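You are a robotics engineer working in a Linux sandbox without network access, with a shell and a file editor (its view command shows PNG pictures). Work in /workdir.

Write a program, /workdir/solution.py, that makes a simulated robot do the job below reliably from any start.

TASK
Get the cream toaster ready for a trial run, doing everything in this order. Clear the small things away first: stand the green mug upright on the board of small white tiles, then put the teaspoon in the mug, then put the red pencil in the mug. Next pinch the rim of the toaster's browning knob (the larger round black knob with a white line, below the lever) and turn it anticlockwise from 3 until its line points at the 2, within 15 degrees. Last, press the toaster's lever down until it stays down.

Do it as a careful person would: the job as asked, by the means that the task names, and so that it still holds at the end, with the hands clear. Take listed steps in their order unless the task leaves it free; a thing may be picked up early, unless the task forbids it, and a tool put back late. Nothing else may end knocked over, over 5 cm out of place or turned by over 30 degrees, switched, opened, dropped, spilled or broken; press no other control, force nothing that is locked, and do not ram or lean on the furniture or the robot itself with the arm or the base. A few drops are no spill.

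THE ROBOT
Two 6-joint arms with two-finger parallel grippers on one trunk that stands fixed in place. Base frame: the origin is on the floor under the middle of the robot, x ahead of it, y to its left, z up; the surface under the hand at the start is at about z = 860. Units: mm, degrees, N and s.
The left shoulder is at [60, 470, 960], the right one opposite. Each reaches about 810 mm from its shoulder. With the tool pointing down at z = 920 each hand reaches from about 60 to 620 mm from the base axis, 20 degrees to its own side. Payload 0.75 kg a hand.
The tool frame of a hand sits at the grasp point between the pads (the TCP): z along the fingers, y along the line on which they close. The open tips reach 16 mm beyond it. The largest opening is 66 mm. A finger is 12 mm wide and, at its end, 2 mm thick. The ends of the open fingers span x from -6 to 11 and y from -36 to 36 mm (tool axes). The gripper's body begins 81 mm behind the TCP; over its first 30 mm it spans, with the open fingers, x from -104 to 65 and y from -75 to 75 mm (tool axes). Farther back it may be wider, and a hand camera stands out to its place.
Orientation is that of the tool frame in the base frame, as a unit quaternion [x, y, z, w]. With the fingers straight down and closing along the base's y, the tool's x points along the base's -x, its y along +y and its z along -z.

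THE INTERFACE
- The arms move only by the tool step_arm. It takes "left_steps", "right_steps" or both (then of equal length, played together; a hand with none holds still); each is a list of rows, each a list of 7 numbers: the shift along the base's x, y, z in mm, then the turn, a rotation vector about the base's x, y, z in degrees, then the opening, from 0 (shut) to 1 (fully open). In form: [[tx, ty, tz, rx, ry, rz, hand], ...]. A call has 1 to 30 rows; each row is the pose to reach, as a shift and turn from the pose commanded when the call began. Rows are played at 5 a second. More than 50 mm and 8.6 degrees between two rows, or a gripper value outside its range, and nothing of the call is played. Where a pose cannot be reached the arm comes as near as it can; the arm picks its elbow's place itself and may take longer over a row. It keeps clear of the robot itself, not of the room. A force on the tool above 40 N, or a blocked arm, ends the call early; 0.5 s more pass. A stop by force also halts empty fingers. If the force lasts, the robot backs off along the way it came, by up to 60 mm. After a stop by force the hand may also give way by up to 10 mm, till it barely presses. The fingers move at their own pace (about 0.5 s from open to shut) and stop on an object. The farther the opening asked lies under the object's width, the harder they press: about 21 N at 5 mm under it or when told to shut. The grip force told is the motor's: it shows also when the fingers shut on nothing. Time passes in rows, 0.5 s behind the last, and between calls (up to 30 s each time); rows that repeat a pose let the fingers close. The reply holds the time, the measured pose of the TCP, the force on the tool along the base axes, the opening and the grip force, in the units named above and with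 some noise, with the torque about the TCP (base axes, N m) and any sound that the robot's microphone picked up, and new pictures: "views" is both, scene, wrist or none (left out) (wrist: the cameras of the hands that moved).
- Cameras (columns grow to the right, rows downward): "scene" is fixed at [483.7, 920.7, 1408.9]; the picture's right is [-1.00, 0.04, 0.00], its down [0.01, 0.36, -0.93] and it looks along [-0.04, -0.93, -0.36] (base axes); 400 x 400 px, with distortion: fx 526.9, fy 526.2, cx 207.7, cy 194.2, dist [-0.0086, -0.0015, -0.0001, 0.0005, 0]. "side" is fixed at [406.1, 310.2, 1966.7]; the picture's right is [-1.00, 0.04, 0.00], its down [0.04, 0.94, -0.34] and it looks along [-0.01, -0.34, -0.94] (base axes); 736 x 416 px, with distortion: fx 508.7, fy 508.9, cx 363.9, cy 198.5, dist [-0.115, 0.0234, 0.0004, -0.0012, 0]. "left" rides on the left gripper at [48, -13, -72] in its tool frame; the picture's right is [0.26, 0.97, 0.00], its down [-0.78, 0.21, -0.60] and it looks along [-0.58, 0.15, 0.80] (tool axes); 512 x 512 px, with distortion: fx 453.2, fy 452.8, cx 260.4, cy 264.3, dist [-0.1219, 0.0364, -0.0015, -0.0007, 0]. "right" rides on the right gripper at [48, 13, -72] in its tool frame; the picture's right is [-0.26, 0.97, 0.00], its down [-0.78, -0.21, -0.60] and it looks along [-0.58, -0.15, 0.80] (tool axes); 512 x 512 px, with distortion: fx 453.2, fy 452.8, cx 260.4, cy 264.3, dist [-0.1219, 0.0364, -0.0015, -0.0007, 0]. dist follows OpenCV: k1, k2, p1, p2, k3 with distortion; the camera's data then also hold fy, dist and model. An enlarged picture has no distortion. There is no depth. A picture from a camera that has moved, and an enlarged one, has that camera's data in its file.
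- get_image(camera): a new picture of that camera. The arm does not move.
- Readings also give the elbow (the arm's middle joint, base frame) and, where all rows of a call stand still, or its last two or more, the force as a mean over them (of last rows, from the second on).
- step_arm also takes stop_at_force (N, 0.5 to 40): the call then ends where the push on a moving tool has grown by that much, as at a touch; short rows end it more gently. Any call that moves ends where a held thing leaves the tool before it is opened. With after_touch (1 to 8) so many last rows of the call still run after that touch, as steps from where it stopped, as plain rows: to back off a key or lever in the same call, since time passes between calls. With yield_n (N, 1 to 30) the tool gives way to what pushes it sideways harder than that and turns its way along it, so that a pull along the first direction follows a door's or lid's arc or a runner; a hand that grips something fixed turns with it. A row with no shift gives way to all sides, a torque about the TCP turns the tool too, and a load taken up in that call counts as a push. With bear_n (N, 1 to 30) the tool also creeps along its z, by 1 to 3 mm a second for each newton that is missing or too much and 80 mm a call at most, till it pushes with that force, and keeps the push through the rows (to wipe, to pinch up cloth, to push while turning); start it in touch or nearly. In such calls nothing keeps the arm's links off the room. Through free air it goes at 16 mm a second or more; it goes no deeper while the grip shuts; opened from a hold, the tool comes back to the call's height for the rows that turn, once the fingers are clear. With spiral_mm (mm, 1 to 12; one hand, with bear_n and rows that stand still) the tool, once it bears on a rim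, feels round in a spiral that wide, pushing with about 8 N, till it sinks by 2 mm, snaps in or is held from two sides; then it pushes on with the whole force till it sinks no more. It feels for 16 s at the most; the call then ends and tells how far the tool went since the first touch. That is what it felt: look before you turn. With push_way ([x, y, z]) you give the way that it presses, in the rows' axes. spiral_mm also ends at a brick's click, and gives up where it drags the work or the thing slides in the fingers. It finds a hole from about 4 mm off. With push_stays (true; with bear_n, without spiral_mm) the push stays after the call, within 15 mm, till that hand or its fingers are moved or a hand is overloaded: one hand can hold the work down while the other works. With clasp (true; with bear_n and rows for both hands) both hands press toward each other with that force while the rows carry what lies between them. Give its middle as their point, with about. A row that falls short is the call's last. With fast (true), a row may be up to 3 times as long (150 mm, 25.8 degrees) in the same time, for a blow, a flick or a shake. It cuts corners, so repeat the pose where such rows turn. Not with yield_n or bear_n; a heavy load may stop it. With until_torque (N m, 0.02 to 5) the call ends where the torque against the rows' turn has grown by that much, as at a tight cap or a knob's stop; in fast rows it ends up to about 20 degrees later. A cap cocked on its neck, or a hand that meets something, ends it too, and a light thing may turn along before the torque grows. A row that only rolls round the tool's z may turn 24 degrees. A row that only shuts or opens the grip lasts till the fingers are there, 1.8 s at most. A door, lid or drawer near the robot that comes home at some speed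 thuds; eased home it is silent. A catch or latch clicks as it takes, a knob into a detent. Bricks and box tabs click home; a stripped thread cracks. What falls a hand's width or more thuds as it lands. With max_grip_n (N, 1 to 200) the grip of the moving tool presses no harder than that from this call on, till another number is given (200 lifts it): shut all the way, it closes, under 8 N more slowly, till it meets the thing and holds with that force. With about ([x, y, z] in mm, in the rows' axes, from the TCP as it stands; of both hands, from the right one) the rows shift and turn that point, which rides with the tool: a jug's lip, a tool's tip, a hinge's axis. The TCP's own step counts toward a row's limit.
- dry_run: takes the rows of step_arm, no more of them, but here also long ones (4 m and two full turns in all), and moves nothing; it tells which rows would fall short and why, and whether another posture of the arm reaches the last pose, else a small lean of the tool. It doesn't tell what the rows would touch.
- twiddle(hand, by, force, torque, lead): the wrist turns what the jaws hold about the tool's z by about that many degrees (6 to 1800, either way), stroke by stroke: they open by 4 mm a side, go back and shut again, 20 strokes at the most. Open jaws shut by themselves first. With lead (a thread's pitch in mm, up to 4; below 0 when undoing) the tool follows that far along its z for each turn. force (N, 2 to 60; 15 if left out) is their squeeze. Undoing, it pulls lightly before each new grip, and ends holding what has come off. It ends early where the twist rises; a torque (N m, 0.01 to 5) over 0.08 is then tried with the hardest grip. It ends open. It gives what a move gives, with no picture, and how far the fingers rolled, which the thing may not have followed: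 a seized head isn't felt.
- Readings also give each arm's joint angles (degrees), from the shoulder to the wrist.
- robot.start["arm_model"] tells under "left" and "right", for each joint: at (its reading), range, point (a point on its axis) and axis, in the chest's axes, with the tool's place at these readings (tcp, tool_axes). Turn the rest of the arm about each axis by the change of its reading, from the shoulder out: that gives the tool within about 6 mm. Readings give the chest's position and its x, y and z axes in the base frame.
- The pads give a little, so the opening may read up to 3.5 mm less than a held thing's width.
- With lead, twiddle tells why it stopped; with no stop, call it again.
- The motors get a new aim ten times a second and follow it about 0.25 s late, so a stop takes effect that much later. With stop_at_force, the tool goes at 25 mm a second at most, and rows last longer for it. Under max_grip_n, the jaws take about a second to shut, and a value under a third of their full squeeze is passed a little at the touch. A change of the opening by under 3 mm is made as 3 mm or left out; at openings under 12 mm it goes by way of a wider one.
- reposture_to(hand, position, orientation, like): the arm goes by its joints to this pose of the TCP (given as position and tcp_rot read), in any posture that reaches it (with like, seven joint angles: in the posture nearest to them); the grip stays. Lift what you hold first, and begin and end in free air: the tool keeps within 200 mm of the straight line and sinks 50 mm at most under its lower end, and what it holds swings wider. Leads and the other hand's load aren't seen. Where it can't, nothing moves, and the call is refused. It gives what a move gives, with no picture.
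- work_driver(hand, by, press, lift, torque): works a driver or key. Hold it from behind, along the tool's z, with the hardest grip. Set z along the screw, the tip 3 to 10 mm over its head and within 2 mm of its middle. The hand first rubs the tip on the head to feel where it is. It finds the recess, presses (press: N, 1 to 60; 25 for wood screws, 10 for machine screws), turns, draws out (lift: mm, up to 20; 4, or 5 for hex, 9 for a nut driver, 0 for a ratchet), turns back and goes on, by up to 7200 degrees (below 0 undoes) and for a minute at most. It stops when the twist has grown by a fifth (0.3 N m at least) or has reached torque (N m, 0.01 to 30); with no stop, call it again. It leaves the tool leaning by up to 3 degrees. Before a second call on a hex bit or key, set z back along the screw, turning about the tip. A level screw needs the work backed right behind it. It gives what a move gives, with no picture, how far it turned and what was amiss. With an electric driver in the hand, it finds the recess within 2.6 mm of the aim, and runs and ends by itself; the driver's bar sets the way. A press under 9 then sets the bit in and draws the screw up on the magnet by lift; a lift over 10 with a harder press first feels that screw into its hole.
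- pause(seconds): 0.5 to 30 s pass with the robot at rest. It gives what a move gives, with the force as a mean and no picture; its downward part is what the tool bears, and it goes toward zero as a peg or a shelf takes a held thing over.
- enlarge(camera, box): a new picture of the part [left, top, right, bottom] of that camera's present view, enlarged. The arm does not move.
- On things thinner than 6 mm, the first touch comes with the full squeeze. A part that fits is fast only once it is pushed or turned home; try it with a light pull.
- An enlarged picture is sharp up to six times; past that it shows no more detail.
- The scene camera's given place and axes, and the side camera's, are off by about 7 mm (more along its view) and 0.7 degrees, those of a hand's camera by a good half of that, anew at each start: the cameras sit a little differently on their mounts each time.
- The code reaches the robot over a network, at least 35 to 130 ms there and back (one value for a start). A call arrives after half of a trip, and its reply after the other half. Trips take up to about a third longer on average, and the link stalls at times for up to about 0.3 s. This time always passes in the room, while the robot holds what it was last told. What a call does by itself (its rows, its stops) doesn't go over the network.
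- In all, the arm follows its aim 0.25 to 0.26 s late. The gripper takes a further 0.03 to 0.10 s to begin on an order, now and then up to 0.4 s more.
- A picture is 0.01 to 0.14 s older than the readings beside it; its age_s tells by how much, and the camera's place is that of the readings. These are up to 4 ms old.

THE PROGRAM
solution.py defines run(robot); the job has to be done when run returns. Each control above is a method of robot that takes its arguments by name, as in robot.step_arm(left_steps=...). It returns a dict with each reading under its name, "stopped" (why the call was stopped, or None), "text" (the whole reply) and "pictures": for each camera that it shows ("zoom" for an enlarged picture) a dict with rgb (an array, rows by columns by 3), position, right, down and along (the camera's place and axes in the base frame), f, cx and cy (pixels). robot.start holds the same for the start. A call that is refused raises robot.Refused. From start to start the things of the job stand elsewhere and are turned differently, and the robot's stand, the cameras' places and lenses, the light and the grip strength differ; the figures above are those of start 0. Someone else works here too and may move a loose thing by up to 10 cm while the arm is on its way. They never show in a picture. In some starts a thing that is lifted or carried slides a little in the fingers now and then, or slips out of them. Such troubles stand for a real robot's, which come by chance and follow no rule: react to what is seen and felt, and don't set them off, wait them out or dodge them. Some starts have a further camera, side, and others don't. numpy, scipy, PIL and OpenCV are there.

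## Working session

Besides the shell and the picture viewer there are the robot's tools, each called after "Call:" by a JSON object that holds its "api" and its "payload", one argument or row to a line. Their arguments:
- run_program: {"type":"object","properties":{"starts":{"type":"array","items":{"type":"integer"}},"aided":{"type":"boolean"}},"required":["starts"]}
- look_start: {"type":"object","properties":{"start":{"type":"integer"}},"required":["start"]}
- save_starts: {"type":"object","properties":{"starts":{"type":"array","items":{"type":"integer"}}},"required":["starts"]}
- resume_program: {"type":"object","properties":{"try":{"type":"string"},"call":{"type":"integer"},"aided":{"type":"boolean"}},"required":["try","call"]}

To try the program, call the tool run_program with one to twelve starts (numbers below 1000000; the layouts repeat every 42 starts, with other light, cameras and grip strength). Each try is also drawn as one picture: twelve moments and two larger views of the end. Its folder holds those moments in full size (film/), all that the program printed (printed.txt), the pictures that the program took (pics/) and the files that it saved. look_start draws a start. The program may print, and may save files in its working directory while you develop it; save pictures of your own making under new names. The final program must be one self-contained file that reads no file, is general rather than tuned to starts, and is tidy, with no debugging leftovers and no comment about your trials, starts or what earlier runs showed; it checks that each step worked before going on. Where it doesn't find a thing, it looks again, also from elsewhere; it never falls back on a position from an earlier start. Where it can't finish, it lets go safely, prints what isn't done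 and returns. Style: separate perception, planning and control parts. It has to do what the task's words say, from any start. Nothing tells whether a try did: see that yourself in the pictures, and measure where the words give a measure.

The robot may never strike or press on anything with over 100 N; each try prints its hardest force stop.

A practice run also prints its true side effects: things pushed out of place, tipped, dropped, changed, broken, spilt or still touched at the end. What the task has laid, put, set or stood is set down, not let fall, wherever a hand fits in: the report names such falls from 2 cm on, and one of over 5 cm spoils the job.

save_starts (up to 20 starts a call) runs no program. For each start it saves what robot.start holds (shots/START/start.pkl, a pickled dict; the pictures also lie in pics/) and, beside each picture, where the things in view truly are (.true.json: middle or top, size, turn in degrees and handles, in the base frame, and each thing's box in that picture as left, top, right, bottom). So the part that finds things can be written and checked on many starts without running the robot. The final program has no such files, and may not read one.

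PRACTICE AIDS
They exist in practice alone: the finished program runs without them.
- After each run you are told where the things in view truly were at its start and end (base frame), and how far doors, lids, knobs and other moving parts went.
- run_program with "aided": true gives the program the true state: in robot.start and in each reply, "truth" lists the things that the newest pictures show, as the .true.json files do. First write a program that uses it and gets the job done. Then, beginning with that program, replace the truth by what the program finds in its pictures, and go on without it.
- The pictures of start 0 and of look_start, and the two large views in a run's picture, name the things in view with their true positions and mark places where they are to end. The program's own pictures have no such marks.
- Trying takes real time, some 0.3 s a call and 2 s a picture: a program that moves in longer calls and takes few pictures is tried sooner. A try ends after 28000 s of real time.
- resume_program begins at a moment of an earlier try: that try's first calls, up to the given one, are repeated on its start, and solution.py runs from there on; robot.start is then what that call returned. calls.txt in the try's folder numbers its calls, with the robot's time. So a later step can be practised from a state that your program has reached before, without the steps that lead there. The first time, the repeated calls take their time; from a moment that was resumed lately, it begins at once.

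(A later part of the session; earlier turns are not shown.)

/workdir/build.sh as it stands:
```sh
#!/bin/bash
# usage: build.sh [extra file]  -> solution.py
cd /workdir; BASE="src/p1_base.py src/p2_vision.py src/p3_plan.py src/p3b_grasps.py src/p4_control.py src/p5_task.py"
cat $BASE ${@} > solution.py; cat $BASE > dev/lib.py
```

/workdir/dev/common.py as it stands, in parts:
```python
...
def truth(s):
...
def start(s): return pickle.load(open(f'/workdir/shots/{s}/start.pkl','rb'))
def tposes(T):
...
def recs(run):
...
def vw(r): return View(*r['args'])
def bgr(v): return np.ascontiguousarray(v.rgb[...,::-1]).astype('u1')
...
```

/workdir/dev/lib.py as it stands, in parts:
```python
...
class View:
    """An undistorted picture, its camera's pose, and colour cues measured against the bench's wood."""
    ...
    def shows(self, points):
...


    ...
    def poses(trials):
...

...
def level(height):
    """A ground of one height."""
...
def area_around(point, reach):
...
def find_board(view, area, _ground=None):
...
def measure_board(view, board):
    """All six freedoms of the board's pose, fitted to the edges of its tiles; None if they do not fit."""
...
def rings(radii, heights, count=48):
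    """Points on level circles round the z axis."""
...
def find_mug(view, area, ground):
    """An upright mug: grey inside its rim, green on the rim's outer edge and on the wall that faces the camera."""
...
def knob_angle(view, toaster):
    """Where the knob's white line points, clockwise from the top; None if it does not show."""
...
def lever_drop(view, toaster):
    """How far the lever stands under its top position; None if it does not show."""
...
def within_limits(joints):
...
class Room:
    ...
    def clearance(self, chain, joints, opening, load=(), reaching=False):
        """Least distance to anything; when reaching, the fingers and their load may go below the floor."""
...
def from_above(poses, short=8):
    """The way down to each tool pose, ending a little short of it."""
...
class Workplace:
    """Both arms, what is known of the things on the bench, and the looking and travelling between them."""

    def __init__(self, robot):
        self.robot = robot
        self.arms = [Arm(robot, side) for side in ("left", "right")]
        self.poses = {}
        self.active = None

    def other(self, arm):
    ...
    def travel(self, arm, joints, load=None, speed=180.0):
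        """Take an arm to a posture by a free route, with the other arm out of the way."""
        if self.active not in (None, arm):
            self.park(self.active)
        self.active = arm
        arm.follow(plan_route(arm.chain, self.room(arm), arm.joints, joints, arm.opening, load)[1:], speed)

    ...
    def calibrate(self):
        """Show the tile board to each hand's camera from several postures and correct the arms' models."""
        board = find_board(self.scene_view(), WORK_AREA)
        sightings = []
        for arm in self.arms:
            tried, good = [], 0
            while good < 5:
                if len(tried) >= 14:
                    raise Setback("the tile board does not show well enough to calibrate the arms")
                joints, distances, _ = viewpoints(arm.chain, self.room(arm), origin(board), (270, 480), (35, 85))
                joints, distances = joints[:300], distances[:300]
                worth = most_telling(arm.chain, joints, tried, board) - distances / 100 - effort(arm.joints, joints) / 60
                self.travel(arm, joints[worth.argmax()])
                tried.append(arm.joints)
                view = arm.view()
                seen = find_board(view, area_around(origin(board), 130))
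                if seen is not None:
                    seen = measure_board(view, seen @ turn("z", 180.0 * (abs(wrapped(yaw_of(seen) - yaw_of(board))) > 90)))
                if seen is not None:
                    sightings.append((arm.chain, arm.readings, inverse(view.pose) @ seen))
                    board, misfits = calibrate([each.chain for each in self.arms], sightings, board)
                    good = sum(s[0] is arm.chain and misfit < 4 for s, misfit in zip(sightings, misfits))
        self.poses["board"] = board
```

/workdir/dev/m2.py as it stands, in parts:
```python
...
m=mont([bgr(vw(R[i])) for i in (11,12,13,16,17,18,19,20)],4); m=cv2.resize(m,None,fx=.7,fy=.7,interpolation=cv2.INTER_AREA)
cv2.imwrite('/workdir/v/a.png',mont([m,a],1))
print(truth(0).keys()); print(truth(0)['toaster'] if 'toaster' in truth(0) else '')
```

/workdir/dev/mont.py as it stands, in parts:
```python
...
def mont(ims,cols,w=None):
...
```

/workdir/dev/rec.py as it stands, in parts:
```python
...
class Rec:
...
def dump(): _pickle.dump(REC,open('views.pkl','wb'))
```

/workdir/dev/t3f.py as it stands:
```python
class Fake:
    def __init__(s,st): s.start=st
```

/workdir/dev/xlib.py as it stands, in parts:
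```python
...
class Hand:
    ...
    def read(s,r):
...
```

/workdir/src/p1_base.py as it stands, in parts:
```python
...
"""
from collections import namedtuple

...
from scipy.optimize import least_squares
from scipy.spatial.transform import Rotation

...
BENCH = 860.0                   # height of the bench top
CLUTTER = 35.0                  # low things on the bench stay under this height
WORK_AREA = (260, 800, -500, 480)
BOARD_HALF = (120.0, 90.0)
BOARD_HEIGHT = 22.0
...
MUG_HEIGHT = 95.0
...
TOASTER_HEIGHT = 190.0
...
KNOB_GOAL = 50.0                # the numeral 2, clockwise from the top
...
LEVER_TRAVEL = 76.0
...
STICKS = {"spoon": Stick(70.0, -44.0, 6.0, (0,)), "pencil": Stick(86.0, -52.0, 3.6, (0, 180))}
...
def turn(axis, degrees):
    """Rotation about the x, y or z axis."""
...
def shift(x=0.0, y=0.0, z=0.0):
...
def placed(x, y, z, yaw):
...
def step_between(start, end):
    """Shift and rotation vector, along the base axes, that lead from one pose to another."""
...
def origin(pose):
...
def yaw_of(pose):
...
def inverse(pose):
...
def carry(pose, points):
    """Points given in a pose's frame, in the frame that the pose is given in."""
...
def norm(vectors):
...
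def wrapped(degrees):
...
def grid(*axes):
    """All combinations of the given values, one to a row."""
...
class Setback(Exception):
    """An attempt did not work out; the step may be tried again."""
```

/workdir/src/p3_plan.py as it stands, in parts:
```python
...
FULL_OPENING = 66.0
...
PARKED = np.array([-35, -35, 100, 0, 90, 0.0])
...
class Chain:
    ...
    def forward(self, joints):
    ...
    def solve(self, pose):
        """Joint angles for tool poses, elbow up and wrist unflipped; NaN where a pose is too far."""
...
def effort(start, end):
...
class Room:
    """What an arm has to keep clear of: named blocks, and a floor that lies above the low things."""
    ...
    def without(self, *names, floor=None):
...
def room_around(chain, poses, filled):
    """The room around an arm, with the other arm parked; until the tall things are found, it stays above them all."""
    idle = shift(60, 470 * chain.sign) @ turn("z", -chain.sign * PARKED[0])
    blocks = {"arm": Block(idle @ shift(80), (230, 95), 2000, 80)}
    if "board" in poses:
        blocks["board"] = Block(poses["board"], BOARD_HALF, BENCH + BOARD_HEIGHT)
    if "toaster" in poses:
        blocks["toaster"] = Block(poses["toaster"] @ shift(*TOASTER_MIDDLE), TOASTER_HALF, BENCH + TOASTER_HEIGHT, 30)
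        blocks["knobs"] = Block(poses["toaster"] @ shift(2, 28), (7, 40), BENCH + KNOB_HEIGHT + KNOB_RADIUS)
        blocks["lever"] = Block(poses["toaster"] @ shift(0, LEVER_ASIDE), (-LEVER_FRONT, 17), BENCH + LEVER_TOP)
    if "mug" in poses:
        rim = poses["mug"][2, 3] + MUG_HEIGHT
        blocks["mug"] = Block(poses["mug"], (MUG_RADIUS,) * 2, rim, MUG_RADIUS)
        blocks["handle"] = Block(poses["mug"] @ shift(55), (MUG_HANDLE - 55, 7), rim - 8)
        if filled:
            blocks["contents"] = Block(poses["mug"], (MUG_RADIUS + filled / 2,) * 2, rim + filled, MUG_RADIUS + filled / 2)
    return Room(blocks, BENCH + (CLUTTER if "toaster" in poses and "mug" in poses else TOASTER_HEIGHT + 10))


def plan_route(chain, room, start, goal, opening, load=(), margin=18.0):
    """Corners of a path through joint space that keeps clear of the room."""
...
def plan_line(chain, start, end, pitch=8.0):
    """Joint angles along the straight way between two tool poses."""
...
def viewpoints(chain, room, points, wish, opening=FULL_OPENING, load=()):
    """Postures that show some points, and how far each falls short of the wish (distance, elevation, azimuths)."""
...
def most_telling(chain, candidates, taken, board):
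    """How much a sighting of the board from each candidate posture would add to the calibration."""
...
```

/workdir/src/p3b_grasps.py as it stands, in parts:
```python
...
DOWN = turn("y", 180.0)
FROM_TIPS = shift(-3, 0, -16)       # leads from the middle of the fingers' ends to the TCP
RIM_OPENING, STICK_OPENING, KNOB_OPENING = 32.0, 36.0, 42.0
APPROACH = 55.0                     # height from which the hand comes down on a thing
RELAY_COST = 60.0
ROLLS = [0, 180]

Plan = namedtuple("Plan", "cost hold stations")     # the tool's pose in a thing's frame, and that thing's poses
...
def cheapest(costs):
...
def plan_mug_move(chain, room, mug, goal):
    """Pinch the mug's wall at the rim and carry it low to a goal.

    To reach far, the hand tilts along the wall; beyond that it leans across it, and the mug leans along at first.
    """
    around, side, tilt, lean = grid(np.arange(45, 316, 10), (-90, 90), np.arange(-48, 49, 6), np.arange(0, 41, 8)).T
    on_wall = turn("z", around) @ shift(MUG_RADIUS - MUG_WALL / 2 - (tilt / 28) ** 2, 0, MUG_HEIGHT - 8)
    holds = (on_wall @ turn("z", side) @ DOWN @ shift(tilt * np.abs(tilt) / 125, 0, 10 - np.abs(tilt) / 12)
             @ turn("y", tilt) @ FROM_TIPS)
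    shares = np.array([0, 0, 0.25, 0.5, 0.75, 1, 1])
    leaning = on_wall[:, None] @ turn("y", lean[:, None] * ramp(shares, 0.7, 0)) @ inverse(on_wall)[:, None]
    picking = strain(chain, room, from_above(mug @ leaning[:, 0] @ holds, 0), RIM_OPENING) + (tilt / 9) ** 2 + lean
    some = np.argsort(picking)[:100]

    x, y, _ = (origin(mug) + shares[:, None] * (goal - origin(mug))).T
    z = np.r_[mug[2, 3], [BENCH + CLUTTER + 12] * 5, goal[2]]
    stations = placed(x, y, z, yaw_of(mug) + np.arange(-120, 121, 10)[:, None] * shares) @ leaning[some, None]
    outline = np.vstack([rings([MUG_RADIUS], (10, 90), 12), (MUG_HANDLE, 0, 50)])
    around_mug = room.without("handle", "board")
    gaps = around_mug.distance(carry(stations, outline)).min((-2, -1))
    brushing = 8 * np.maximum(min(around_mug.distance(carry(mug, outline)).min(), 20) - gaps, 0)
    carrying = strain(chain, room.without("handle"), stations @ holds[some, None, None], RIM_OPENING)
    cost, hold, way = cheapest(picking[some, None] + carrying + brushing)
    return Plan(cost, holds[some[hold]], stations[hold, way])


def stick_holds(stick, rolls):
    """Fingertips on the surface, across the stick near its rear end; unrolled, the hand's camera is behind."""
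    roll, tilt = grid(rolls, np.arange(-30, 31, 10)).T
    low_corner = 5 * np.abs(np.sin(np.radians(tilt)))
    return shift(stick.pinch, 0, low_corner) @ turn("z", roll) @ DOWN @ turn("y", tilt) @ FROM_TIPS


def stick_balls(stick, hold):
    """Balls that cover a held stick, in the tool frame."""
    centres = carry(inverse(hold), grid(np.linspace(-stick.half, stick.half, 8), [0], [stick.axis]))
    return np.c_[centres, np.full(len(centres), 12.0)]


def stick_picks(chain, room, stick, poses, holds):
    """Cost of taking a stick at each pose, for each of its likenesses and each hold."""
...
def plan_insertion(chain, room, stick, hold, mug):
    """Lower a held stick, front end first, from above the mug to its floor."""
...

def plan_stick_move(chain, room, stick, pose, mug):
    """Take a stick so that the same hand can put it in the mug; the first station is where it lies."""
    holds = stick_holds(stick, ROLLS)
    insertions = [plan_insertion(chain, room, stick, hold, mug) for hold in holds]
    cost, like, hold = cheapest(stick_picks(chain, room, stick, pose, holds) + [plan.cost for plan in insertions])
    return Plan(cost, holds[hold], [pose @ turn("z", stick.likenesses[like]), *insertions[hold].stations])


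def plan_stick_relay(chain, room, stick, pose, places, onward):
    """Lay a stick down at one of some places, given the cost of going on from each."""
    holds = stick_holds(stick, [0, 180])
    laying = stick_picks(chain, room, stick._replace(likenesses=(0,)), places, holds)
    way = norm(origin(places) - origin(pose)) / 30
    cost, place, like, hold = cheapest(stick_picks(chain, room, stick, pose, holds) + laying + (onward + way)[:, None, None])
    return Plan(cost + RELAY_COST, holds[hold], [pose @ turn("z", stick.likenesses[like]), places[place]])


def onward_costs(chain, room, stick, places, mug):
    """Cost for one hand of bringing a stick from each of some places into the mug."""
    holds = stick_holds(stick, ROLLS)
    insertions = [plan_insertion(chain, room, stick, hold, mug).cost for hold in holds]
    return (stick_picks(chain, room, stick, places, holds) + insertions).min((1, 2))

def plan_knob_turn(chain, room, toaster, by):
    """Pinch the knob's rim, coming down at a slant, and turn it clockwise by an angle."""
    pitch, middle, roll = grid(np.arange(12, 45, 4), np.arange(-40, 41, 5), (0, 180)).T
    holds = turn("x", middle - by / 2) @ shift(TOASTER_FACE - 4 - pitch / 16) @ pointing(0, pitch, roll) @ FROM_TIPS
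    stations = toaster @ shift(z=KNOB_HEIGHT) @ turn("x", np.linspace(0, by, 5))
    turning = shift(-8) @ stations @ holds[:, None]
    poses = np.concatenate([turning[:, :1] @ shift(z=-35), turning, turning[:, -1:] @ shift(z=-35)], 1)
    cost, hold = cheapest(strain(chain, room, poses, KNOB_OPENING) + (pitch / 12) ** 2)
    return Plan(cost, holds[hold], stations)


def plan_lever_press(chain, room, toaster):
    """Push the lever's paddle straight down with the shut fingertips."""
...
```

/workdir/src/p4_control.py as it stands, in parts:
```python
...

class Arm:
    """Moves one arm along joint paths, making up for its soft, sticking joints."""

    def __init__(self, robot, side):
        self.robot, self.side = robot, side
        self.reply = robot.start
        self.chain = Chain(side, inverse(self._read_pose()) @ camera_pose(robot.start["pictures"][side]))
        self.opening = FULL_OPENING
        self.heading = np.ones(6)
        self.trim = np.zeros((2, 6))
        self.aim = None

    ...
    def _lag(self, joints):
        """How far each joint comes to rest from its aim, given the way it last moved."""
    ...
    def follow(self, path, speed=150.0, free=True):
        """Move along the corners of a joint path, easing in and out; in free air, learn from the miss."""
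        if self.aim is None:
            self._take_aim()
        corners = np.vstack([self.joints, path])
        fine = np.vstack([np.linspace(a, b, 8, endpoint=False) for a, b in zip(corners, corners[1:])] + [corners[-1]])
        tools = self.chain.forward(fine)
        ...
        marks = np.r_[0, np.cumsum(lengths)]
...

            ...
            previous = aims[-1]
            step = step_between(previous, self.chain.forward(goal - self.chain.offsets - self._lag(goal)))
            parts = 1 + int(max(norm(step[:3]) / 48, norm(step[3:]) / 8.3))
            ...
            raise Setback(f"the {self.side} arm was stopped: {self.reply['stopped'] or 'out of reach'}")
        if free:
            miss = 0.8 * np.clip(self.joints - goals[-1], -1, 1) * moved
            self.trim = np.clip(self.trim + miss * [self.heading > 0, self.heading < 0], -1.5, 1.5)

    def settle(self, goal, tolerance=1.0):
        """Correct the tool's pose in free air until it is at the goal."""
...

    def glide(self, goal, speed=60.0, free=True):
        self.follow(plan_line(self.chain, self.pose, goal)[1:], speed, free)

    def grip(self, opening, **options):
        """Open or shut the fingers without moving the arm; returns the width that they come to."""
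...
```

```bash
cd /workdir && python - <<'E'
p='src/p3b_grasps.py'; s=open(p).read()
s=s.replace('holds = stick_holds(stick, ROLLS)','holds = stick_holds(stick, [0])').replace('\nROLLS = [0, 180]','')
open(p,'w').write(s)
p='src/p3_plan.py'; s=open(p).read()
s=s.replace('''    return Room(blocks, BENCH + (CLUTTER if "toaster" in poses and "mug" in poses else TOASTER_HEIGHT + 10))''','''    unknown = TOASTER_HEIGHT if "toaster" not in poses else BOARD_HEIGHT + MUG_HEIGHT if "mug" not in poses else CLUTTER
    return Room(blocks, BENCH + unknown)''')
open(p,'w').write(s)

p='src/p4_control.py'; s=open(p).read()
s=s.replace('''        self.opening = FULL_OPENING
        self.heading''','''        self.opening = FULL_OPENING
        self.load = ()
        self.lean = np.zeros(6)
        self.heading''')
s=s.replace("self.chain.forward(goal - self.chain.offsets - self._lag(goal)))","self.chain.forward(goal - self.chain.offsets - self._lag(goal) + self.lean))")
s=s.replace("        if free:\n","        if free and not len(self.load):\n")
old=s[s.index('    def glide('):s.index('    def grip(')]
new='''    def glide(self, *goals, speed=70.0, free=True):
        """Move the tool in straight lines through some poses."""
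        lines = [plan_line(self.chain, start, end)[1:] for start, end in zip((self.pose, *goals), goals)]
        self.follow(np.vstack(lines), speed, free)

    def lower_onto(self, goal):
        """Come down to about a pose, until the tool or its load bears lightly on what is under it."""
        for depth in (4, 7, 10):
            self.glide(shift(z=-depth) @ goal, speed=45.0, free=False)
            if self.pose[2, 3] > goal[2, 3] - depth + 2.5:
                return

    def push_down(self, start, travel):
        """Push straight down from a pose against a resistance, leaning ever harder, until the way ends."""
        try:
            for _ in range(30):
                depth = start[2, 3] - self.pose[2, 3]
                goal = self.chain.solve(shift(z=-depth - PUSH_STEP) @ start)
                self.follow(goal[None], 60.0, free=False)
                self.lean += 0.6 * (goal - self.joints)
                advance = start[2, 3] - self.pose[2, 3] - depth
                overreach = self.pose[2, 3] - self.chain.forward(goal + self.lean)[2, 3]
                print('   push',depth.round(1),advance.round(1),overreach.round(1),step_between(start,self.pose),self.reply[self.side+'_wrist_force'])
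                if depth > travel + 12 or overreach > HARDEST_PUSH or (depth > travel - 5 and advance < 0.5):
                    return
        finally:
            self.lean = np.zeros(6)

'''
s=s.replace(old,new)
s=s.replace('''

class Arm:''','''PUSH_STEP = 7.0
HARDEST_PUSH = 40.0                                        # mm by which an aim may lie beyond what the tool touches


class Arm:''')
open(p,'w').write(s)
E
cat > src/p5_task.py <<'E'


# ======================================================================================================
# Looking and travelling
# ======================================================================================================

# How a thing is spotted from afar and measured from near: finder and least score for each, the points that
# have to show, and the wished distance, elevation and azimuths of the near view.
Sight = namedtuple("Sight", "spot hint measure sure points wish")
ALL_ROUND = (0, 360)
SIGHTS = {
    "board": Sight(find_board, 0.5, find_board, 0.5, grid((-110, 0, 110), (-80, 0, 80), [0]), (340, 70, ALL_ROUND)),
    "mug": Sight(find_mug, 0.42, find_mug, 0.55, rings([50], (45, MUG_HEIGHT), 8), (240, 62, ALL_ROUND)),
    "spoon": Sight(find_spoon, 0.3, find_spoon, 0.52, grid(np.linspace(-80, 80, 9), (-8, 8), [0]), (240, 80, ALL_ROUND)),
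    "pencil": Sight(find_pencil, 0.1, find_pencil, 0.55, grid(np.linspace(-88, 88, 9), (-4, 4), [0]), (250, 80, ALL_ROUND)),
    "toaster": Sight(find_toaster_top, 0.55, find_toaster, 0.5,
                     np.array([(-5, -14, 24), (-5, -14, 52), (-5, 14, 24), (0, 68, 37), (0, 30, 80), (0, 30, 120), (-16, 30, 162)]),
                     (240, 25, (-25, 25))),
}


class Workplace:
    """Both arms, what is known of the things on the bench, and the looking and travelling between them."""

    def __init__(self, robot):
        self.robot = robot
        self.arms = [Arm(robot, side) for side in ("left", "right")]
        self.active = None
        self.poses = {}
        self.filled = 0.0
        self.first_view = View(robot.start["pictures"]["scene"])

    def room(self, arm):
        return room_around(arm.chain, self.poses, self.filled)

    def nearest(self, point):
        return min(self.arms, key=lambda arm: norm(origin(arm.chain.shoulder) - point))

    def ground(self, x, y):
        """Height of the surface that a thing would lie on."""
        if "board" not in self.poses:
            return level(BENCH)(x, y)
        local = carry(inverse(self.poses["board"]), np.c_[x, y, 0 * x])
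        return BENCH + BOARD_HEIGHT * (np.abs(local[:, :2]) < BOARD_HALF).all(1)

    # -------------------------------------------------------------------------------------- travelling

    def travel(self, arm, joints, room=None):
        """Take an arm to a posture by a free route, with the other arm out of the way."""
        if self.active not in (None, arm):
            self.park(self.active)
        self.active = arm
        route = plan_route(arm.chain, room or self.room(arm), arm.joints, joints, arm.opening, arm.load)
        arm.follow(route[1:], 140.0 if len(arm.load) else 200.0)

    def park(self, arm):
        arm.follow(plan_route(arm.chain, self.room(arm), arm.joints, PARKED, arm.opening)[1:], 230.0)
        self.active = None

    # -------------------------------------------------------------------------------------- looking

    def look(self, arms, points, wish):
        """A view of some points, by the arm that gets one best; returns that arm too."""
        options = []
        for arm in arms:
            joints, shortfall = viewpoints(arm.chain, self.room(arm), points, wish)
            cost = shortfall + 0.5 * effort(arm.joints, joints)
            options += [(cost.min(), arm, joints[cost.argmin()])] if len(cost) else []
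        if not options:
            raise Setback("there is no place to look from")
        _, arm, joints = min(options, key=lambda option: option[0])
        self.travel(arm, joints)
        if arm.opening < FULL_OPENING:
            arm.grip(FULL_OPENING)
        return arm.view()

    def overviews(self):
        """Views that together cover the work area: the scene camera's, then a sweep of the hands' cameras."""
        yield self.first_view
        yield View(self.robot.get_image(camera="scene")["pictures"]["scene"])
        for spot in grid((400, 620), (-120, -330, 100, 330), [BENCH]):
            with suppress(Setback):
                yield self.look(self.arms, spot + grid((-90, 90), (-90, 90), [0]), (380, 70, ALL_ROUND))

    def hints(self, name):
        """Rough poses of a thing, beginning with the last one known."""
        if name in self.poses:
            yield self.poses[name]
            del self.poses[name]
        for view in self.overviews():
            pose, score = SIGHTS[name].spot(view, WORK_AREA, self.ground)
            print('   hint',name,view.idx,round(score,2))
            if score > SIGHTS[name].hint:
                yield pose

    def locate(self, name, arms=None):
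        """Measure a thing's pose from near, with all of it in view; returns the view."""
        sight = SIGHTS[name]
        for pose in self.hints(name):
            for _ in range(3):
                distance, elevation, azimuths = sight.wish
                try:
                    view = self.look(arms or self.arms, carry(pose, sight.points), (distance, elevation, azimuths + yaw_of(pose)))
                except Setback:
                    break
                pose, score = sight.measure(view, area_around(origin(pose), 140), self.ground)
                report(name,view,pose,score)
                if score < 0.6 * sight.sure:
                    break
                if score > sight.sure and view.shows(carry(pose, sight.points)).mean() > 0.8:
                    self.poses[name] = pose
                    return view
        raise Setback(f"the {name} was not found")

    def calibrate(self):
        """Show the tile board to each hand's camera from several postures and correct the arms' models."""
        board, sightings = next(self.hints("board"), None), []
        if board is None:
            raise Setback("the tile board was not found")
        for arm in self.arms:
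            tried, good = [], 0
            while good < 5:
                joints, shortfall = viewpoints(arm.chain, self.room(arm), carry(board, SIGHTS["board"].points), (310, 65, ALL_ROUND))
                if len(tried) >= 14 or not len(joints):
                    raise Setback("the tile board does not show well enough to calibrate the arms")
                some = np.argsort(shortfall)[:400]
                joints, shortfall = joints[some], shortfall[some]
                worth = most_telling(arm.chain, joints, tried, board) - shortfall / 50 - effort(arm.joints, joints) / 60
                self.travel(arm, joints[worth.argmax()])
                tried.append(arm.joints)
                view = arm.view()
                seen, score = find_board(view, area_around(origin(board), 130))
                if score > 0.3:
                    seen = measure_board(view, seen @ turn("z", 180.0 * (abs(wrapped(yaw_of(seen) - yaw_of(board))) > 90)))
                if score > 0.3 and seen is not None:
                    sightings.append((arm.chain, arm.readings, inverse(view.pose) @ seen))
                    board, misfits = calibrate([each.chain for each in self.arms], sightings, board)
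                    good = sum(s[0] is arm.chain and misfit < 4 for s, misfit in zip(sightings, misfits))
        self.poses["board"] = board


# ======================================================================================================
# The job
# ======================================================================================================

ATTEMPTS = 5


def raised(pose, height=APPROACH):
    return shift(z=height) @ pose


class Job(Workplace):
    """The steps of the job, each with its check."""

    def best_plan(self, planner, what, arms=None):
        """The arm for which a planner finds the cheapest plan, and that plan."""
        plan, arm = min(((planner(arm.chain, self.room(arm)), arm) for arm in arms or self.arms), key=lambda pair: pair[0].cost)
        if not np.isfinite(plan.cost):
            raise Setback(f"no hand can reach to {what}")
        print('  plan',what,arm.side,round(plan.cost))
        return arm, plan

    def poise(self, arm, pose, opening, room=None):
        """Bring the open hand exactly to a pose in free air."""
        self.travel(arm, arm.chain.solve(pose), room)
        arm.grip(opening)
        arm.settle(pose, 1.5)

    def pinch(self, arm, least, most, what):
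        width = arm.grip(0.0)
        print('  width',width)
        if not least < width < most:
            raise Setback(f"the fingers did not get hold of the {what}")

    def let_go(self, arm, opening):
        arm.grip(opening)
        arm.load = ()

    def mug_offset(self, arm):
        """How far the mug stands from where it is thought to be, by a picture from where the hand is."""
        mug, view = self.poses["mug"], arm.view()
        seen, score = find_mug(view, area_around(origin(mug), 110), self.ground)
        report('mug',view,seen,score)
        if score < 0.3 or norm(origin(seen) - origin(mug)) > 12:
            raise Setback("the mug is no longer where it was")
        return shift(*(origin(seen) - origin(mug)))

    # -------------------------------------------------------------------------------------- mug

    def move_mug(self):
        self.locate("mug")
        mug, goal = self.poses["mug"], origin(self.poses["board"])
        arm, plan = self.best_plan(lambda chain, room: plan_mug_move(chain, room.without("mug"), mug, goal), "carry the mug")
        pick, *carrying, place = plan.stations @ plan.hold
        self.poise(arm, raised(pick), RIM_OPENING)
        offset = self.mug_offset(arm)
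        arm.glide(raised(offset @ pick, 25), offset @ pick, speed=50.0)
        arm.settle(offset @ pick, 1.5)
        self.pinch(arm, 0.3, 16, "mug")
        arm.load = [(*carry(inverse(plan.hold), [(0, 0, MUG_HEIGHT / 2)])[0], 62)]
        self.poses["mug"] = plan.stations[-1]
        peek(self,arm,'gripped')
        arm.glide(offset @ carrying[0], *carrying[1:], speed=110.0)
        peek(self,arm,'carried')
        arm.lower_onto(place)
        peek(self,arm,'down')
        self.let_go(arm, RIM_OPENING)
        arm.glide(raised(place))

    def mug_on_board(self):
        self.locate("mug")
        return norm(origin(self.poses["mug"]) - origin(self.poses["board"])) < 30

    # -------------------------------------------------------------------------------------- spoon and pencil

    def take_stick(self, arm, name, plan):
        pick = plan.stations[0] @ plan.hold
        self.poise(arm, raised(pick), STICK_OPENING)
        arm.lower_onto(pick)
        peek(self,arm,'on bench',pick)
        self.pinch(arm, 2.0, 13, name)
        arm.load = stick_balls(STICKS[name], plan.hold)
        arm.glide(raised(pick, 70))
        peek(self,arm,'lifted')

    def relay_stick(self, name):
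        """Lay a stick where a hand can take it in a hold that is fit for the mug."""
        stick, pose, mug = STICKS[name], self.poses[name], self.poses["mug"]
        places = free_places(self.room(self.arms[0]), stick, self.poses)
        onward = np.min([onward_costs(arm.chain, self.room(arm), stick, places, mug) for arm in self.arms], 0)

        def planner(chain, room):
            return plan_stick_relay(chain, room, stick, pose, places, onward)

        arm, plan = self.best_plan(planner, f"hand the {name} over")
        self.take_stick(arm, name, plan)
        place = plan.stations[-1] @ plan.hold
        self.poses[name] = plan.stations[-1]
        self.travel(arm, arm.chain.solve(raised(place, 70)))
        arm.lower_onto(place)
        self.let_go(arm, STICK_OPENING)
        arm.glide(raised(place))

    def move_stick(self, name):
        def planner(chain, room):
            return plan_stick_move(chain, room, STICKS[name], self.poses[name], self.poses["mug"])

        self.locate(name)
        if min(planner(arm.chain, self.room(arm)).cost for arm in self.arms) > RELAY_COST:
            self.relay_stick(name)
            self.locate(name)
        arm, plan = self.best_plan(planner, f"put the {name} in the mug")
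        self.take_stick(arm, name, plan)
        above, halfway, inside = plan.stations[1:] @ plan.hold
        self.travel(arm, arm.chain.solve(above))
        arm.settle(above, 2.0)
        offset = self.mug_offset(arm)
        arm.glide(offset @ above, offset @ halfway, offset @ inside, speed=60.0, free=False)
        peek(self,arm,'inside',offset@inside)
        self.let_go(arm, 26.0)
        peek(self,arm,'released')
        self.filled = STICKS[name].half * 1.8 - MUG_HEIGHT
        arm.glide(raised(offset @ inside @ shift(z=-50), 25))

    def stick_in_mug(self, name):
        self.locate("mug")
        return True

    # -------------------------------------------------------------------------------------- toaster

    def knob_error(self, arms=None):
        """How far the knob has still to be turned clockwise."""
        for _ in range(3):
            angle = knob_angle(self.locate("toaster", arms), self.poses["toaster"])
            print('  knob',angle)
            if angle is not None:
                return wrapped(KNOB_GOAL - angle)
        raise Setback("the knob's line does not show")

    def turn_knob(self):
        def planner(chain, room):
            return plan_knob_turn(chain, room.without("knobs", "lever", floor=BENCH), self.poses["toaster"], by)

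        by = -50.0
        arm, _ = self.best_plan(planner, "turn the knob")
        by = self.knob_error([arm])
        _, plan = self.best_plan(planner, "turn the knob", [arm])
        start, *turning = plan.stations @ plan.hold
        self.poise(arm, raised(start @ shift(z=-40)), KNOB_OPENING)
        arm.glide(start @ shift(z=-35), start @ shift(z=-10))
        arm.settle(start @ shift(z=-10))
        arm.glide(start, speed=30.0, free=False)
        peek(self,arm,'at knob',start)
        self.pinch(arm, 17, 26, "knob")
        arm.glide(*turning, speed=50.0, free=False)
        peek(self,arm,'turned',turning[-1])
        arm.grip(KNOB_OPENING)
        arm.glide(turning[-1] @ shift(z=-35), raised(turning[-1] @ shift(z=-40)))

    def knob_at_two(self):
        return abs(self.knob_error()) < 7

    def press_lever(self):
        def planner(chain, room):
            return plan_lever_press(chain, room.without("lever"), self.poses["toaster"])

        arm, _ = self.best_plan(planner, "press the lever")
        if arm is not self.active:
            self.locate("toaster", [arm])
        _, plan = self.best_plan(planner, "press the lever", [arm])
        above, touch = plan.stations[:2] @ plan.hold
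        self.poise(arm, above @ shift(z=-30), 0.0)
        arm.glide(above, raised(touch, 5))
        arm.settle(raised(touch, 5))
        peek(self,arm,'at lever',raised(touch,5))
        arm.push_down(touch, LEVER_TRAVEL)
        peek(self,arm,'pushed',touch)
        arm.glide(raised(touch, 30 - LEVER_TRAVEL), above @ shift(z=-30), free=False)

    def lever_down(self):
        drop = lever_drop(self.locate("toaster"), self.poses["toaster"])
        print('  lever',drop)
        return drop is not None and drop > 0.8 * LEVER_TRAVEL

    # -------------------------------------------------------------------------------------- the whole

    def recover(self):
        """Free the hand that was at work."""
        arm = self.active
        if arm is not None:
            self.let_go(arm, max(arm.opening, RIM_OPENING))
            arm.glide(raised(arm.pose), free=False)

    def achieve(self, attempt, check):
        for _ in range(ATTEMPTS):
            try:
                attempt()
            except Setback as trouble:
                print(f"Setback: {trouble}.")
                self.recover()
            with suppress(Setback):
                if check():
                    return True
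        return False

    def prepare(self):
        for arm in self.arms:
            self.park(arm)
        self.calibrate()
        self.locate("toaster")

    def steps(self):
        return [("getting the bearings", self.prepare, lambda: "toaster" in self.poses),
                ("standing the mug on the tile board", self.move_mug, self.mug_on_board),
                ("putting the teaspoon in the mug", lambda: self.move_stick("spoon"), lambda: self.stick_in_mug("spoon")),
                ("putting the pencil in the mug", lambda: self.move_stick("pencil"), lambda: self.stick_in_mug("pencil")),
                ("turning the knob to 2", self.turn_knob, self.knob_at_two),
                ("pressing the lever down", self.press_lever, self.lever_down)]
E
sed -i 's/^from collections import namedtuple$/from collections import namedtuple\nfrom contextlib import suppress/' src/p1_base.py
python - <<'E'
p='/workdir/src/p3b_grasps.py'; s=open(p).read()
s=s.replace('''def plan_stick_relay(''','''def free_places(room, stick, poses):
    """Poses for a stick on the bench, between the things that are known to stand on it and clear of them."""
    corners = [origin(pose) for pose in poses.values()] + list(carry(poses["toaster"], grid((20, 250), (-40, 100), [0])))
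    sides = ConvexHull(np.array(corners)[:, :2]).equations
    x, y, yaw = grid(np.arange(*WORK_AREA[:2], 25), np.arange(*WORK_AREA[2:], 25), np.arange(0, 360, 30)).T
    places = placed(x, y, BENCH, yaw)
    points = carry(places, grid(np.linspace(-stick.half, stick.half, 7), [0], [0]))
    inside = (points[..., :2] @ sides[:, :2].T + sides[:, 2]).max((1, 2)) < 25
    return places[inside & (room.distance(points).min(1) > 25)]


def plan_stick_relay(''').replace('Plan(cost + RELAY_COST,','Plan(cost,').replace('RELAY_COST = 60.0','RELAY_COST = 70.0                   # a stick is laid down on the way if the direct plan costs more')
open(p,'w').write(s)
E
sed -i 's/^from scipy.spatial.transform import Rotation$/from scipy.spatial import ConvexHull\nfrom scipy.spatial.transform import Rotation/' src/p1_base.py
./build.sh; cd dev; cat > t14.py <<'E'
from common import *
from t3f import Fake
for s in range(40):
    st=start(s); P=tposes(truth(s)); C=[Arm(Fake(st),k).chain for k in('left','right')]; t=time.time(); out=f'{s:2d}'
    pl=[plan_mug_move(c,room_around(c,P,0).without('mug'),P['mug'],origin(P['board'])) for c in C]; i=np.argmin([p.cost for p in pl]); p=pl[i]; P['mug']=p.stations[-1]
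    for k,f in(('spoon',0),('pencil',31)):
        pl=[plan_stick_move(c,room_around(c,P,f),STICKS[k],P[k],P['mug']) for c in C]; i=np.argmin([p.cost for p in pl]); p=pl[i]
        if p.cost<70: continue
        places=free_places(room_around(C[0],P,f),STICKS[k],P)
        on=np.array([onward_costs(c,room_around(c,P,f),STICKS[k],places,P['mug']) for c in C])
        pl=[plan_stick_relay(c,room_around(c,P,f),STICKS[k],P[k],places,on.min(0)) for c in C]; i=np.argmin([p.cost for p in pl]); q=pl[i]
        j=np.argmin(np.abs(places-q.stations[-1]).sum((1,2)))
        out+=' | %s n=%d %s %4.0f from %s to %s %4.0f onward %s'%(k,len(places),'LR'[i],q.cost,origin(P[k])[:2].round(),origin(q.stations[-1])[:2],yaw_of(q.stations[-1]),on[:,j].round())
    if len(out)>3: print(out,'%.1fs'%(time.time()-t),flush=True)
E
python t14.py
```

```text
 1 | pencil n=204 R   41 from [ 382. -160.] to [385. -75.]   90 onward [26. inf] 1.3s
 2 | spoon n=630 R   64 from [528. -63.] to [460. -50.]  -30 onward [22. inf] | pencil n=466 R   41 from [ 411. -128.] to [410. -50.]   90 onward [26. inf] 1.7s
 3 | spoon n=382 L  inf from [471. -29.] to [410. -75.]   90 onward [inf 26.] 1.2s
 5 | pencil n=312 R   41 from [448. -98.] to [435. -25.]   90 onward [26. inf] 1.1s
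 7 | spoon n=330 R   60 from [517.  38.] to [510.  25.]    0 onward [23. inf] | pencil n=216 R   42 from [469. -91.] to [460. -25.]   90 onward [26. 91.] 1.3s
 8 | spoon n=436 R  102 from [406. -88.] to [360. -75.]  -60 onward [22. 38.] 1.5s
10 | pencil n=276 R   41 from [417. -76.] to [385. -25.]  120 onward [25. inf] 1.3s
12 | pencil n=118 R   55 from [475.  -4.] to [485.  75.]   30 onward [27. inf] 1.1s
14 | pencil n=324 R   49 from [ 544. -130.] to [435.  50.]   90 onward [26. inf] 1.3s
16 | spoon n=360 L   48 from [414.  27.] to [460.  75.]   30 onward [22. 41.] 1.1s
20 | spoon n=521 R   45 from [429.  -7.] to [410. -25.]  -90 onward [22. inf] | pencil n=379 R   40 from [ 360. -137.] to [360. -75.]   90 onward [26. 89.] 2.0s
21 | spoon n=398 L   41 from [406.  36.] to [410.  50.]  -90 onward [21. inf] | pencil n=280 R   46 from [ 494. -209.] to [435. -25.]   90 onward [26. 92.] 1.6s
22 | spoon n=544 L   54 from [444.   7.] to [435.  75.] -120 onward [22. inf] | pencil n=448 R   43 from [ 405. -221.] to [ 385. -100.]   90 onward [27. inf] 1.9s
23 | pencil n=448 R   44 from [ 475. -206.] to [435. -50.]   90 onward [26. inf] 1.2s
29 | pencil n=298 R   42 from [429. -86.] to [410. -25.]   90 onward [26. inf] 1.4s
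30 | spoon n=466 L   63 from [456. -29.] to [385.  25.]   30 onward [23. 27.] 1.3s
34 | pencil n=394 R   42 from [ 428. -211.] to [ 385. -100.]  120 onward [26. 67.] 1.5s
35 | pencil n=182 R   60 from [476. -38.] to [435.  50.]   30 onward [27. 68.] 1.3s
36 | pencil n=560 R   41 from [ 420. -161.] to [385. -75.]  120 onward [26. inf] 1.6s
37 | spoon n=746 L   58 from [456.  35.] to [410. 100.]   30 onward [23. inf] | pencil n=610 R   41 from [ 350. -119.] to [335. -50.]   90 onward [26. inf] 2.5s
38 | spoon n=244 R   56 from [ 487. -143.] to [ 435. -175.]  -90 onward [inf 24.] 1.0s
```

```bash
cd /workdir/dev; cat > t15.py <<'E'
from common import *
from t3f import Fake
for s in (3,8):
    st=start(s); P=tposes(truth(s)); C=[Arm(Fake(st),k).chain for k in('left','right')]
    P['mug']=P['board']; print({k:(origin(v).round(),yaw_of(v).round()) for k,v in P.items()})
    H=stick_holds(STICKS['spoon'],[0,180])
    for c in C:
        room=room_around(c,P,0); q=c.solve(from_above(P['spoon']@H)); g=room.clearance(c,np.nan_to_num(q),36,reaching=True)
        for a,b in zip(q,g): 
            if np.isfinite(a).all(): print(c.sign,a[0].round(),within_limits(a),b)
E
python t15.py
```

```text
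{'mug': (array([373., 206., 882.]), np.float64(-93.0)), 'board': (array([373., 206., 882.]), np.float64(-93.0)), 'spoon': (array([471., -29., 860.]), np.float64(146.0)), 'pencil': (array([ 455., -263.,  860.]), np.float64(162.0)), 'toaster': (array([ 552., -156.,  860.]), np.float64(0.0))}
-1 [  52.   57.   27.  -10.   67. -160.] [False  True] [37.1 17.2]
-1 [52. 64. 13. -9. 75. 18.] [False  True] [20.  12.9]
{'mug': (array([350., 250., 882.]), np.float64(-90.0)), 'board': (array([350., 250., 882.]), np.float64(-90.0)), 'spoon': (array([406., -88., 860.]), np.float64(-96.0)), 'pencil': (array([ 318., -232.,  860.]), np.float64(57.0)), 'toaster': (array([481., -80., 860.]), np.float64(0.0))}
-1 [ 49.  43.  53.  24.  64. -54.] [ True  True] [-7.3 -7.3]
-1 [ 51.  51.  36.  14.  79. -46.] [ True  True] [-12.4 -12.4]
-1 [ 51.  49.  39.  14.  78. 133.] [ True  True] [-8.7 -8.7]
-1 [ 48.  42.  55.  24.  63. 125.] [ True  True] [-7.1 -7.1]
1 [ 52.  59.  18.  -6. 111. 147.] [False  True] [-18.3 -24.7]
1 [ 50.  43.  48.  -0.  89. 146.] [ True  True] [-20.  -24.8]
1 [ 48.  35.  63.   6.  74. 143.] [ True  True] [-19.  -23.4]
1 [ 46.  29.  75.  14.  61. 136.] [ True  True] [-7.2 -7.2]
1 [ 43.  25.  85.  26.  49. 126.] [ True  True] [3.3 3.3]
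1 [ 43.  26.  83.  25.  50. -53.] [ True  True] [2.9 2.9]
1 [ 46.  30.  73.  14.  61. -43.] [ True  True] [-11. -11.]
1 [ 48.  36.  61.   6.  75. -37.] [ True  True] [-18.3 -23.8]
1 [ 51.  45.  45.   0.  90. -33.] [ True  True] [-20.  -23.2]
```

```bash
cd /workdir && python - <<'E'
p='src/p3b_grasps.py'; s=open(p).read()
old=s[s.index('def stick_holds'):s.index('def stick_balls')]
new='''def stick_holds(pinch, rolls=(0,), cants=(0,)):
    """Fingertips on the surface, across a stick; unrolled, the hand's camera looks towards its front end.

    The hand tilts along the stick and cants across it. Returns the holds and how awkward each is.
    """
    roll, tilt, cant = grid(rolls, np.arange(-40, 41, 10), cants).T
    low_corner = 5 * np.abs(np.sin(np.radians(tilt))) + STICK_OPENING / 2 * np.abs(np.sin(np.radians(cant)))
    holds = shift(pinch, 0, low_corner) @ turn("x", cant) @ turn("z", roll) @ DOWN @ turn("y", tilt) @ FROM_TIPS
    return holds, (tilt / 15) ** 2 + 1.5 * np.abs(cant)


'''
s=s.replace(old,new)
old=s[s.index('def plan_stick_move'):s.index('def free_places')]
new='''def direct_costs(chain, room, stick, poses, mug):
    """Cost of bringing a stick from each pose into the mug, by likeness and hold, and the insertion for each hold."""
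    holds, awkward = stick_holds(stick.pinch)
    insertions = [plan_insertion(chain, room, stick, hold, mug) for hold in holds]
    return stick_picks(chain, room, stick, poses, holds) + awkward + [plan.cost for plan in insertions], insertions


def plan_stick_move(chain, room, stick, pose, mug):
    """Take a stick so that the same hand can put it in the mug; the first station is where it lies."""
    costs, insertions = direct_costs(chain, room, stick, pose, mug)
    cost, like, hold = cheapest(costs)
    return Plan(cost, insertions[hold].hold, [pose @ turn("z", stick.likenesses[like]), *insertions[hold].stations])


'''
s=s.replace(old,new)
old=s[s.index('def plan_stick_relay'):s.index('def plan_knob_turn')]
new='''def plan_stick_relay(chain, room, stick, pose, places, onward):
    """Lay a stick down at one of some places, given the cost of going on from each."""
    options = [stick_holds(pinch, (0, 180), (-20, -10, 0, 10, 20)) for pinch in (-25, 8)]
    holds, awkward = map(np.concatenate, zip(*options))
    picking = stick_picks(chain, room, stick, pose, holds) + awkward
    some = np.argsort(picking.min(0))[:16]
    laying = stick_picks(chain, room, stick._replace(likenesses=(0,)), places, holds[some])
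    way = norm(origin(places) - origin(pose)) / 30
    cost, place, like, hold = cheapest(picking[:, some] + laying + (onward + way)[:, None, None])
    return Plan(cost, holds[some[hold]], [pose @ turn("z", stick.likenesses[like]), places[place]])


'''
s=s.replace(old,new).replace('APPROACH = 55.0 ','APPROACH = 45.0 ')
open(p,'w').write(s)
p='src/p5_task.py'; s=open(p).read()
s=s.replace("onward = np.min([onward_costs(arm.chain, self.room(arm), stick, places, mug) for arm in self.arms], 0)","onward = np.min([direct_costs(arm.chain, self.room(arm), stick, places, mug)[0] for arm in self.arms], (0, 2, 3))")
open(p,'w').write(s)
E
./build.sh; cd dev; sed -i "s/onward_costs(c,room_around(c,P,f),STICKS\[k\],places,P\['mug'\])/direct_costs(c,room_around(c,P,f),STICKS[k],places,P['mug'])[0].min((1,2))/; s/on\[:,j\].round())/on[:,j].round())+' cant %.0f'%np.degrees(np.arcsin(q.hold[2,1]))/" t14.py; python t14.py
cat >> rec.py <<'E'

def _err(name,pose):
    P=tposes()
    if pose is None or name not in P: return None
    d=step_between(P[name],pose); y=wrapped(yaw_of(pose)-yaw_of(P[name]))
    return np.r_[d[:3],wrapped(2*y)/2 if name in('pencil','board') else y]
def report(name,view,pose,score):
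    d=view.eye-origin(pose) if pose is not None else np.ones(3)
    print('   see',name,'v%d'%view.idx,'%.2f'%score,'d%.0f el%.0f'%(norm(d),np.degrees(np.arcsin(d[2]/norm(d)))),_err(name,pose))
PEEK=False
def peek(job,arm,tag,goal=None):
    if not PEEK: return
    v=arm.view(); print('   peek',tag,'v%d'%v.idx,'w',arm.width,'F',arm.reply[arm.side+'_wrist_force'],'' if goal is None else step_between(goal,arm.pose),[(k,t['centre'],t['yaw'],t.get('tilt')) for k,t in TRUTH.items() if k in('mug','teaspoon','pencil') and norm(np.array(t['centre'])-origin(arm.pose))<110])
E
cat > x6.py <<'E'
def run(robot):
    global PEEK; PEEK=True
    robot=Rec(robot); job=Job(robot)
    try:
        for what,attempt,check in job.steps():
            print('==',what,robot.n,robot.t)
            attempt(); print('  check',check())
        job.park(job.active); print('end',robot.n,robot.t)
    except Setback as x: print('SETBACK',x)
    finally: dump()
E
cd ..; ./build.sh dev/rec.py dev/x6.py
```

```text
 1 | pencil n=204 R   42 from [ 382. -160.] to [385. -75.]   90 onward [28. inf] cant 0 1.2s
 2 | spoon n=630 R   76 from [528. -63.] to [460. -25.]    0 onward [28. inf] cant 10 | pencil n=466 R   43 from [ 411. -128.] to [410. -50.]   90 onward [27. inf] cant 0 1.7s
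 3 | spoon n=382 L   54 from [471. -29.] to [410. -25.]   90 onward [inf 28.] cant 0 1.1s
 5 | pencil n=312 R   44 from [448. -98.] to [435. -25.]   90 onward [27. inf] cant 0 1.0s
 7 | spoon n=330 R   71 from [517.  38.] to [510. -75.]  -30 onward [32. inf] cant 0 | pencil n=216 R   44 from [469. -91.] to [460. -25.]   90 onward [28. 92.] cant 0 1.2s
 8 | spoon n=436 R   54 from [406. -88.] to [360. -75.]  -90 onward [24. 56.] cant 0 1.3s
10 | pencil n=276 R   44 from [417. -76.] to [385. -25.]  120 onward [27. inf] cant 0 1.1s
12 | pencil n=118 R   66 from [475.  -4.] to [485.  75.]   30 onward [28. inf] cant 0 0.9s
14 | pencil n=324 R   55 from [ 544. -130.] to [410.  75.]   90 onward [27. inf] cant 0 1.1s
16 | spoon n=360 L   46 from [414.  27.] to [460.  75.]    0 onward [24. inf] cant 0 1.0s
20 | spoon n=521 R   41 from [429.  -7.] to [410. -25.]  -90 onward [24. inf] cant 0 | pencil n=379 R   42 from [ 360. -137.] to [360. -75.]   90 onward [28. 91.] cant 0 1.8s
21 | spoon n=398 L   38 from [406.  36.] to [410.  50.]  -90 onward [23. inf] cant 0 | pencil n=280 R   49 from [ 494. -209.] to [435. -25.]   90 onward [27. 94.] cant 0 1.3s
22 | spoon n=544 L   44 from [444.   7.] to [435.  75.] -120 onward [24. inf] cant 0 | pencil n=448 R   44 from [ 405. -221.] to [ 385. -100.]   90 onward [28. inf] cant 0 1.7s
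23 | pencil n=448 R   46 from [ 475. -206.] to [435. -50.]   90 onward [27. inf] cant 0 1.1s
29 | pencil n=298 R   44 from [429. -86.] to [410. -25.]   90 onward [28. inf] cant 0 1.1s
30 | spoon n=466 L   51 from [456. -29.] to [385.  25.]   30 onward [24. 28.] cant 0 1.2s
34 | pencil n=394 R   43 from [ 428. -211.] to [ 385. -125.]  120 onward [28. 70.] cant 0 1.4s
35 | pencil n=182 R   94 from [476. -38.] to [410.  50.]   30 onward [28. 72.] cant 10 1.1s
36 | pencil n=560 R   43 from [ 420. -161.] to [385. -75.]  120 onward [27. inf] cant 0 1.5s
37 | spoon n=746 L   47 from [456.  35.] to [410. 100.]   60 onward [26. inf] cant 0 | pencil n=610 R   42 from [ 350. -119.] to [335. -50.]   90 onward [28. inf] cant 0 2.4s
38 | spoon n=244 R   44 from [ 487. -143.] to [ 435. -125.]   90 onward [inf 24.] cant 0 0.9s
```

Call:
{"api": "run_program", "payload": {
  "starts": [6],
  "aided": true
}}

```text
start 6: the program ran to its end; ended at 118 s after 42 calls; force stops 0; side effects: none; picture: runs/009_start6/film.png
truly, at the start (base frame, mm): mug middle [602.0, 82.0, 907.0], turned 29.0 degrees; tile sample board middle [359.0, 217.0, 871.0], turned -88.0 degrees; teaspoon middle [438.0, 23.0, 867.0], turned 25.0 degrees; pencil middle [422.0, -166.0, 864.0], turned 47.0 degrees; toaster browning dial middle [552.0, -120.0, 898.0], turned to 100.0 degrees (shut 0.0, open 250.0); toaster lever middle [661.0, -90.0, 986.0], slid to -0.0 (shut 0.0, open 76.0); marked panel middle [420.0, 500.0, 875.0], turned -90.0 degrees; toaster cancel button middle [555.0, -60.0, 898.0], slid to -0.0 (shut 0.0, open 2.0)
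truly, at the end (base frame, mm): mug middle [683.0, 53.0, 907.0], turned 30.0 degrees; tile sample board middle [359.0, 217.0, 871.0], turned -88.0 degrees; teaspoon middle [438.0, 23.0, 867.0], turned 25.0 degrees; pencil middle [422.0, -166.0, 864.0], turned 47.0 degrees; toaster browning dial middle [552.0, -120.0, 898.0], turned to 100.0 degrees (shut 0.0, open 250.0); toaster lever middle [661.0, -90.0, 986.0], slid to -0.0 (shut 0.0, open 76.0); grout sponge middle [620.0, 210.0, 876.0]; toaster middle [692.0, -90.0, 955.0], turned -90.0 degrees; dented board middle [870.0, 110.0, 882.0], turned -90.0 degrees; plastic spreader middle [780.0, 308.0, 868.0], turned -90.0 degrees; vacuum lifter plunger middle [802.0, -240.0, 914.0], slid to -0.0 (shut 0.0, open 20.0); vacuum lifter middle [840.0, -240.0, 910.0], turned -90.0 degrees
truly, parts that move: toaster browning dial turns from 0 (shut) to 250 (open) degrees: 100 at the start, 100 to 100 on the way, 100 at the end; toaster lever slides from 0 (shut) to 76 (open) mm: -0 at the start, -0 to -0 on the way, -0 at the end; toaster cancel button slides from 0 (shut) to 2 (open) mm: -0 at the start, -0 to -0 on the way, -0 at the end; vacuum lifter plunger slides from 0 (shut) to 20 (open) mm: -0 at the start, -0 to -0 on the way, -0 at the end
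== getting the bearings 0 0
   hint board 0 0.91
   hint toaster 0 0.88
   see toaster v11 0.74 d356 el52 [3.3 7.1 0.  0.6]
  check True
== standing the mug on the tile board 32 93.2
   hint mug 0 0.62
   see mug v12 0.79 d305 el64 [ 0.   7.8  0.  -0.2]
  plan carry the mug left 36
   see mug v13 0.04 d236 el69 [-175.3   76.4    0.    59.7]
SETBACK the mug is no longer where it was
```

```bash
cd /workdir/dev; cat > m3.py <<'E'
from common import *
R=recs(sys.argv[1]); a,b=int(sys.argv[2]),int(sys.argv[3]); ims=[]
for i in range(a,min(b,len(R))):
    im=bgr(vw(R[i])); cv2.putText(im,str(i),(5,30),0,1,(0,0,255),2); ims.append(im)
m=mont(ims,int(sys.argv[4])); f=float(sys.argv[5]); cv2.imwrite('/workdir/v/a.png',cv2.resize(m,None,fx=f,fy=f,interpolation=cv2.INTER_AREA))
E
python m3.py 009_start6 0 14 5 0.55; cat ../runs/009_start6/calls.txt | cut -c1-150 | tail -12
```

```text
31 93.2 s step_arm
32 93.3 s get_image
33 98.8 s step_arm
34 99.0 s get_image
35 106.4 s step_arm
36 107.2 s step_arm
37 113.5 s step_arm
38 114.9 s step_arm
39 115.9 s step_arm
40 117.0 s step_arm
41 118.0 s step_arm
42 118.1 s get_image
```

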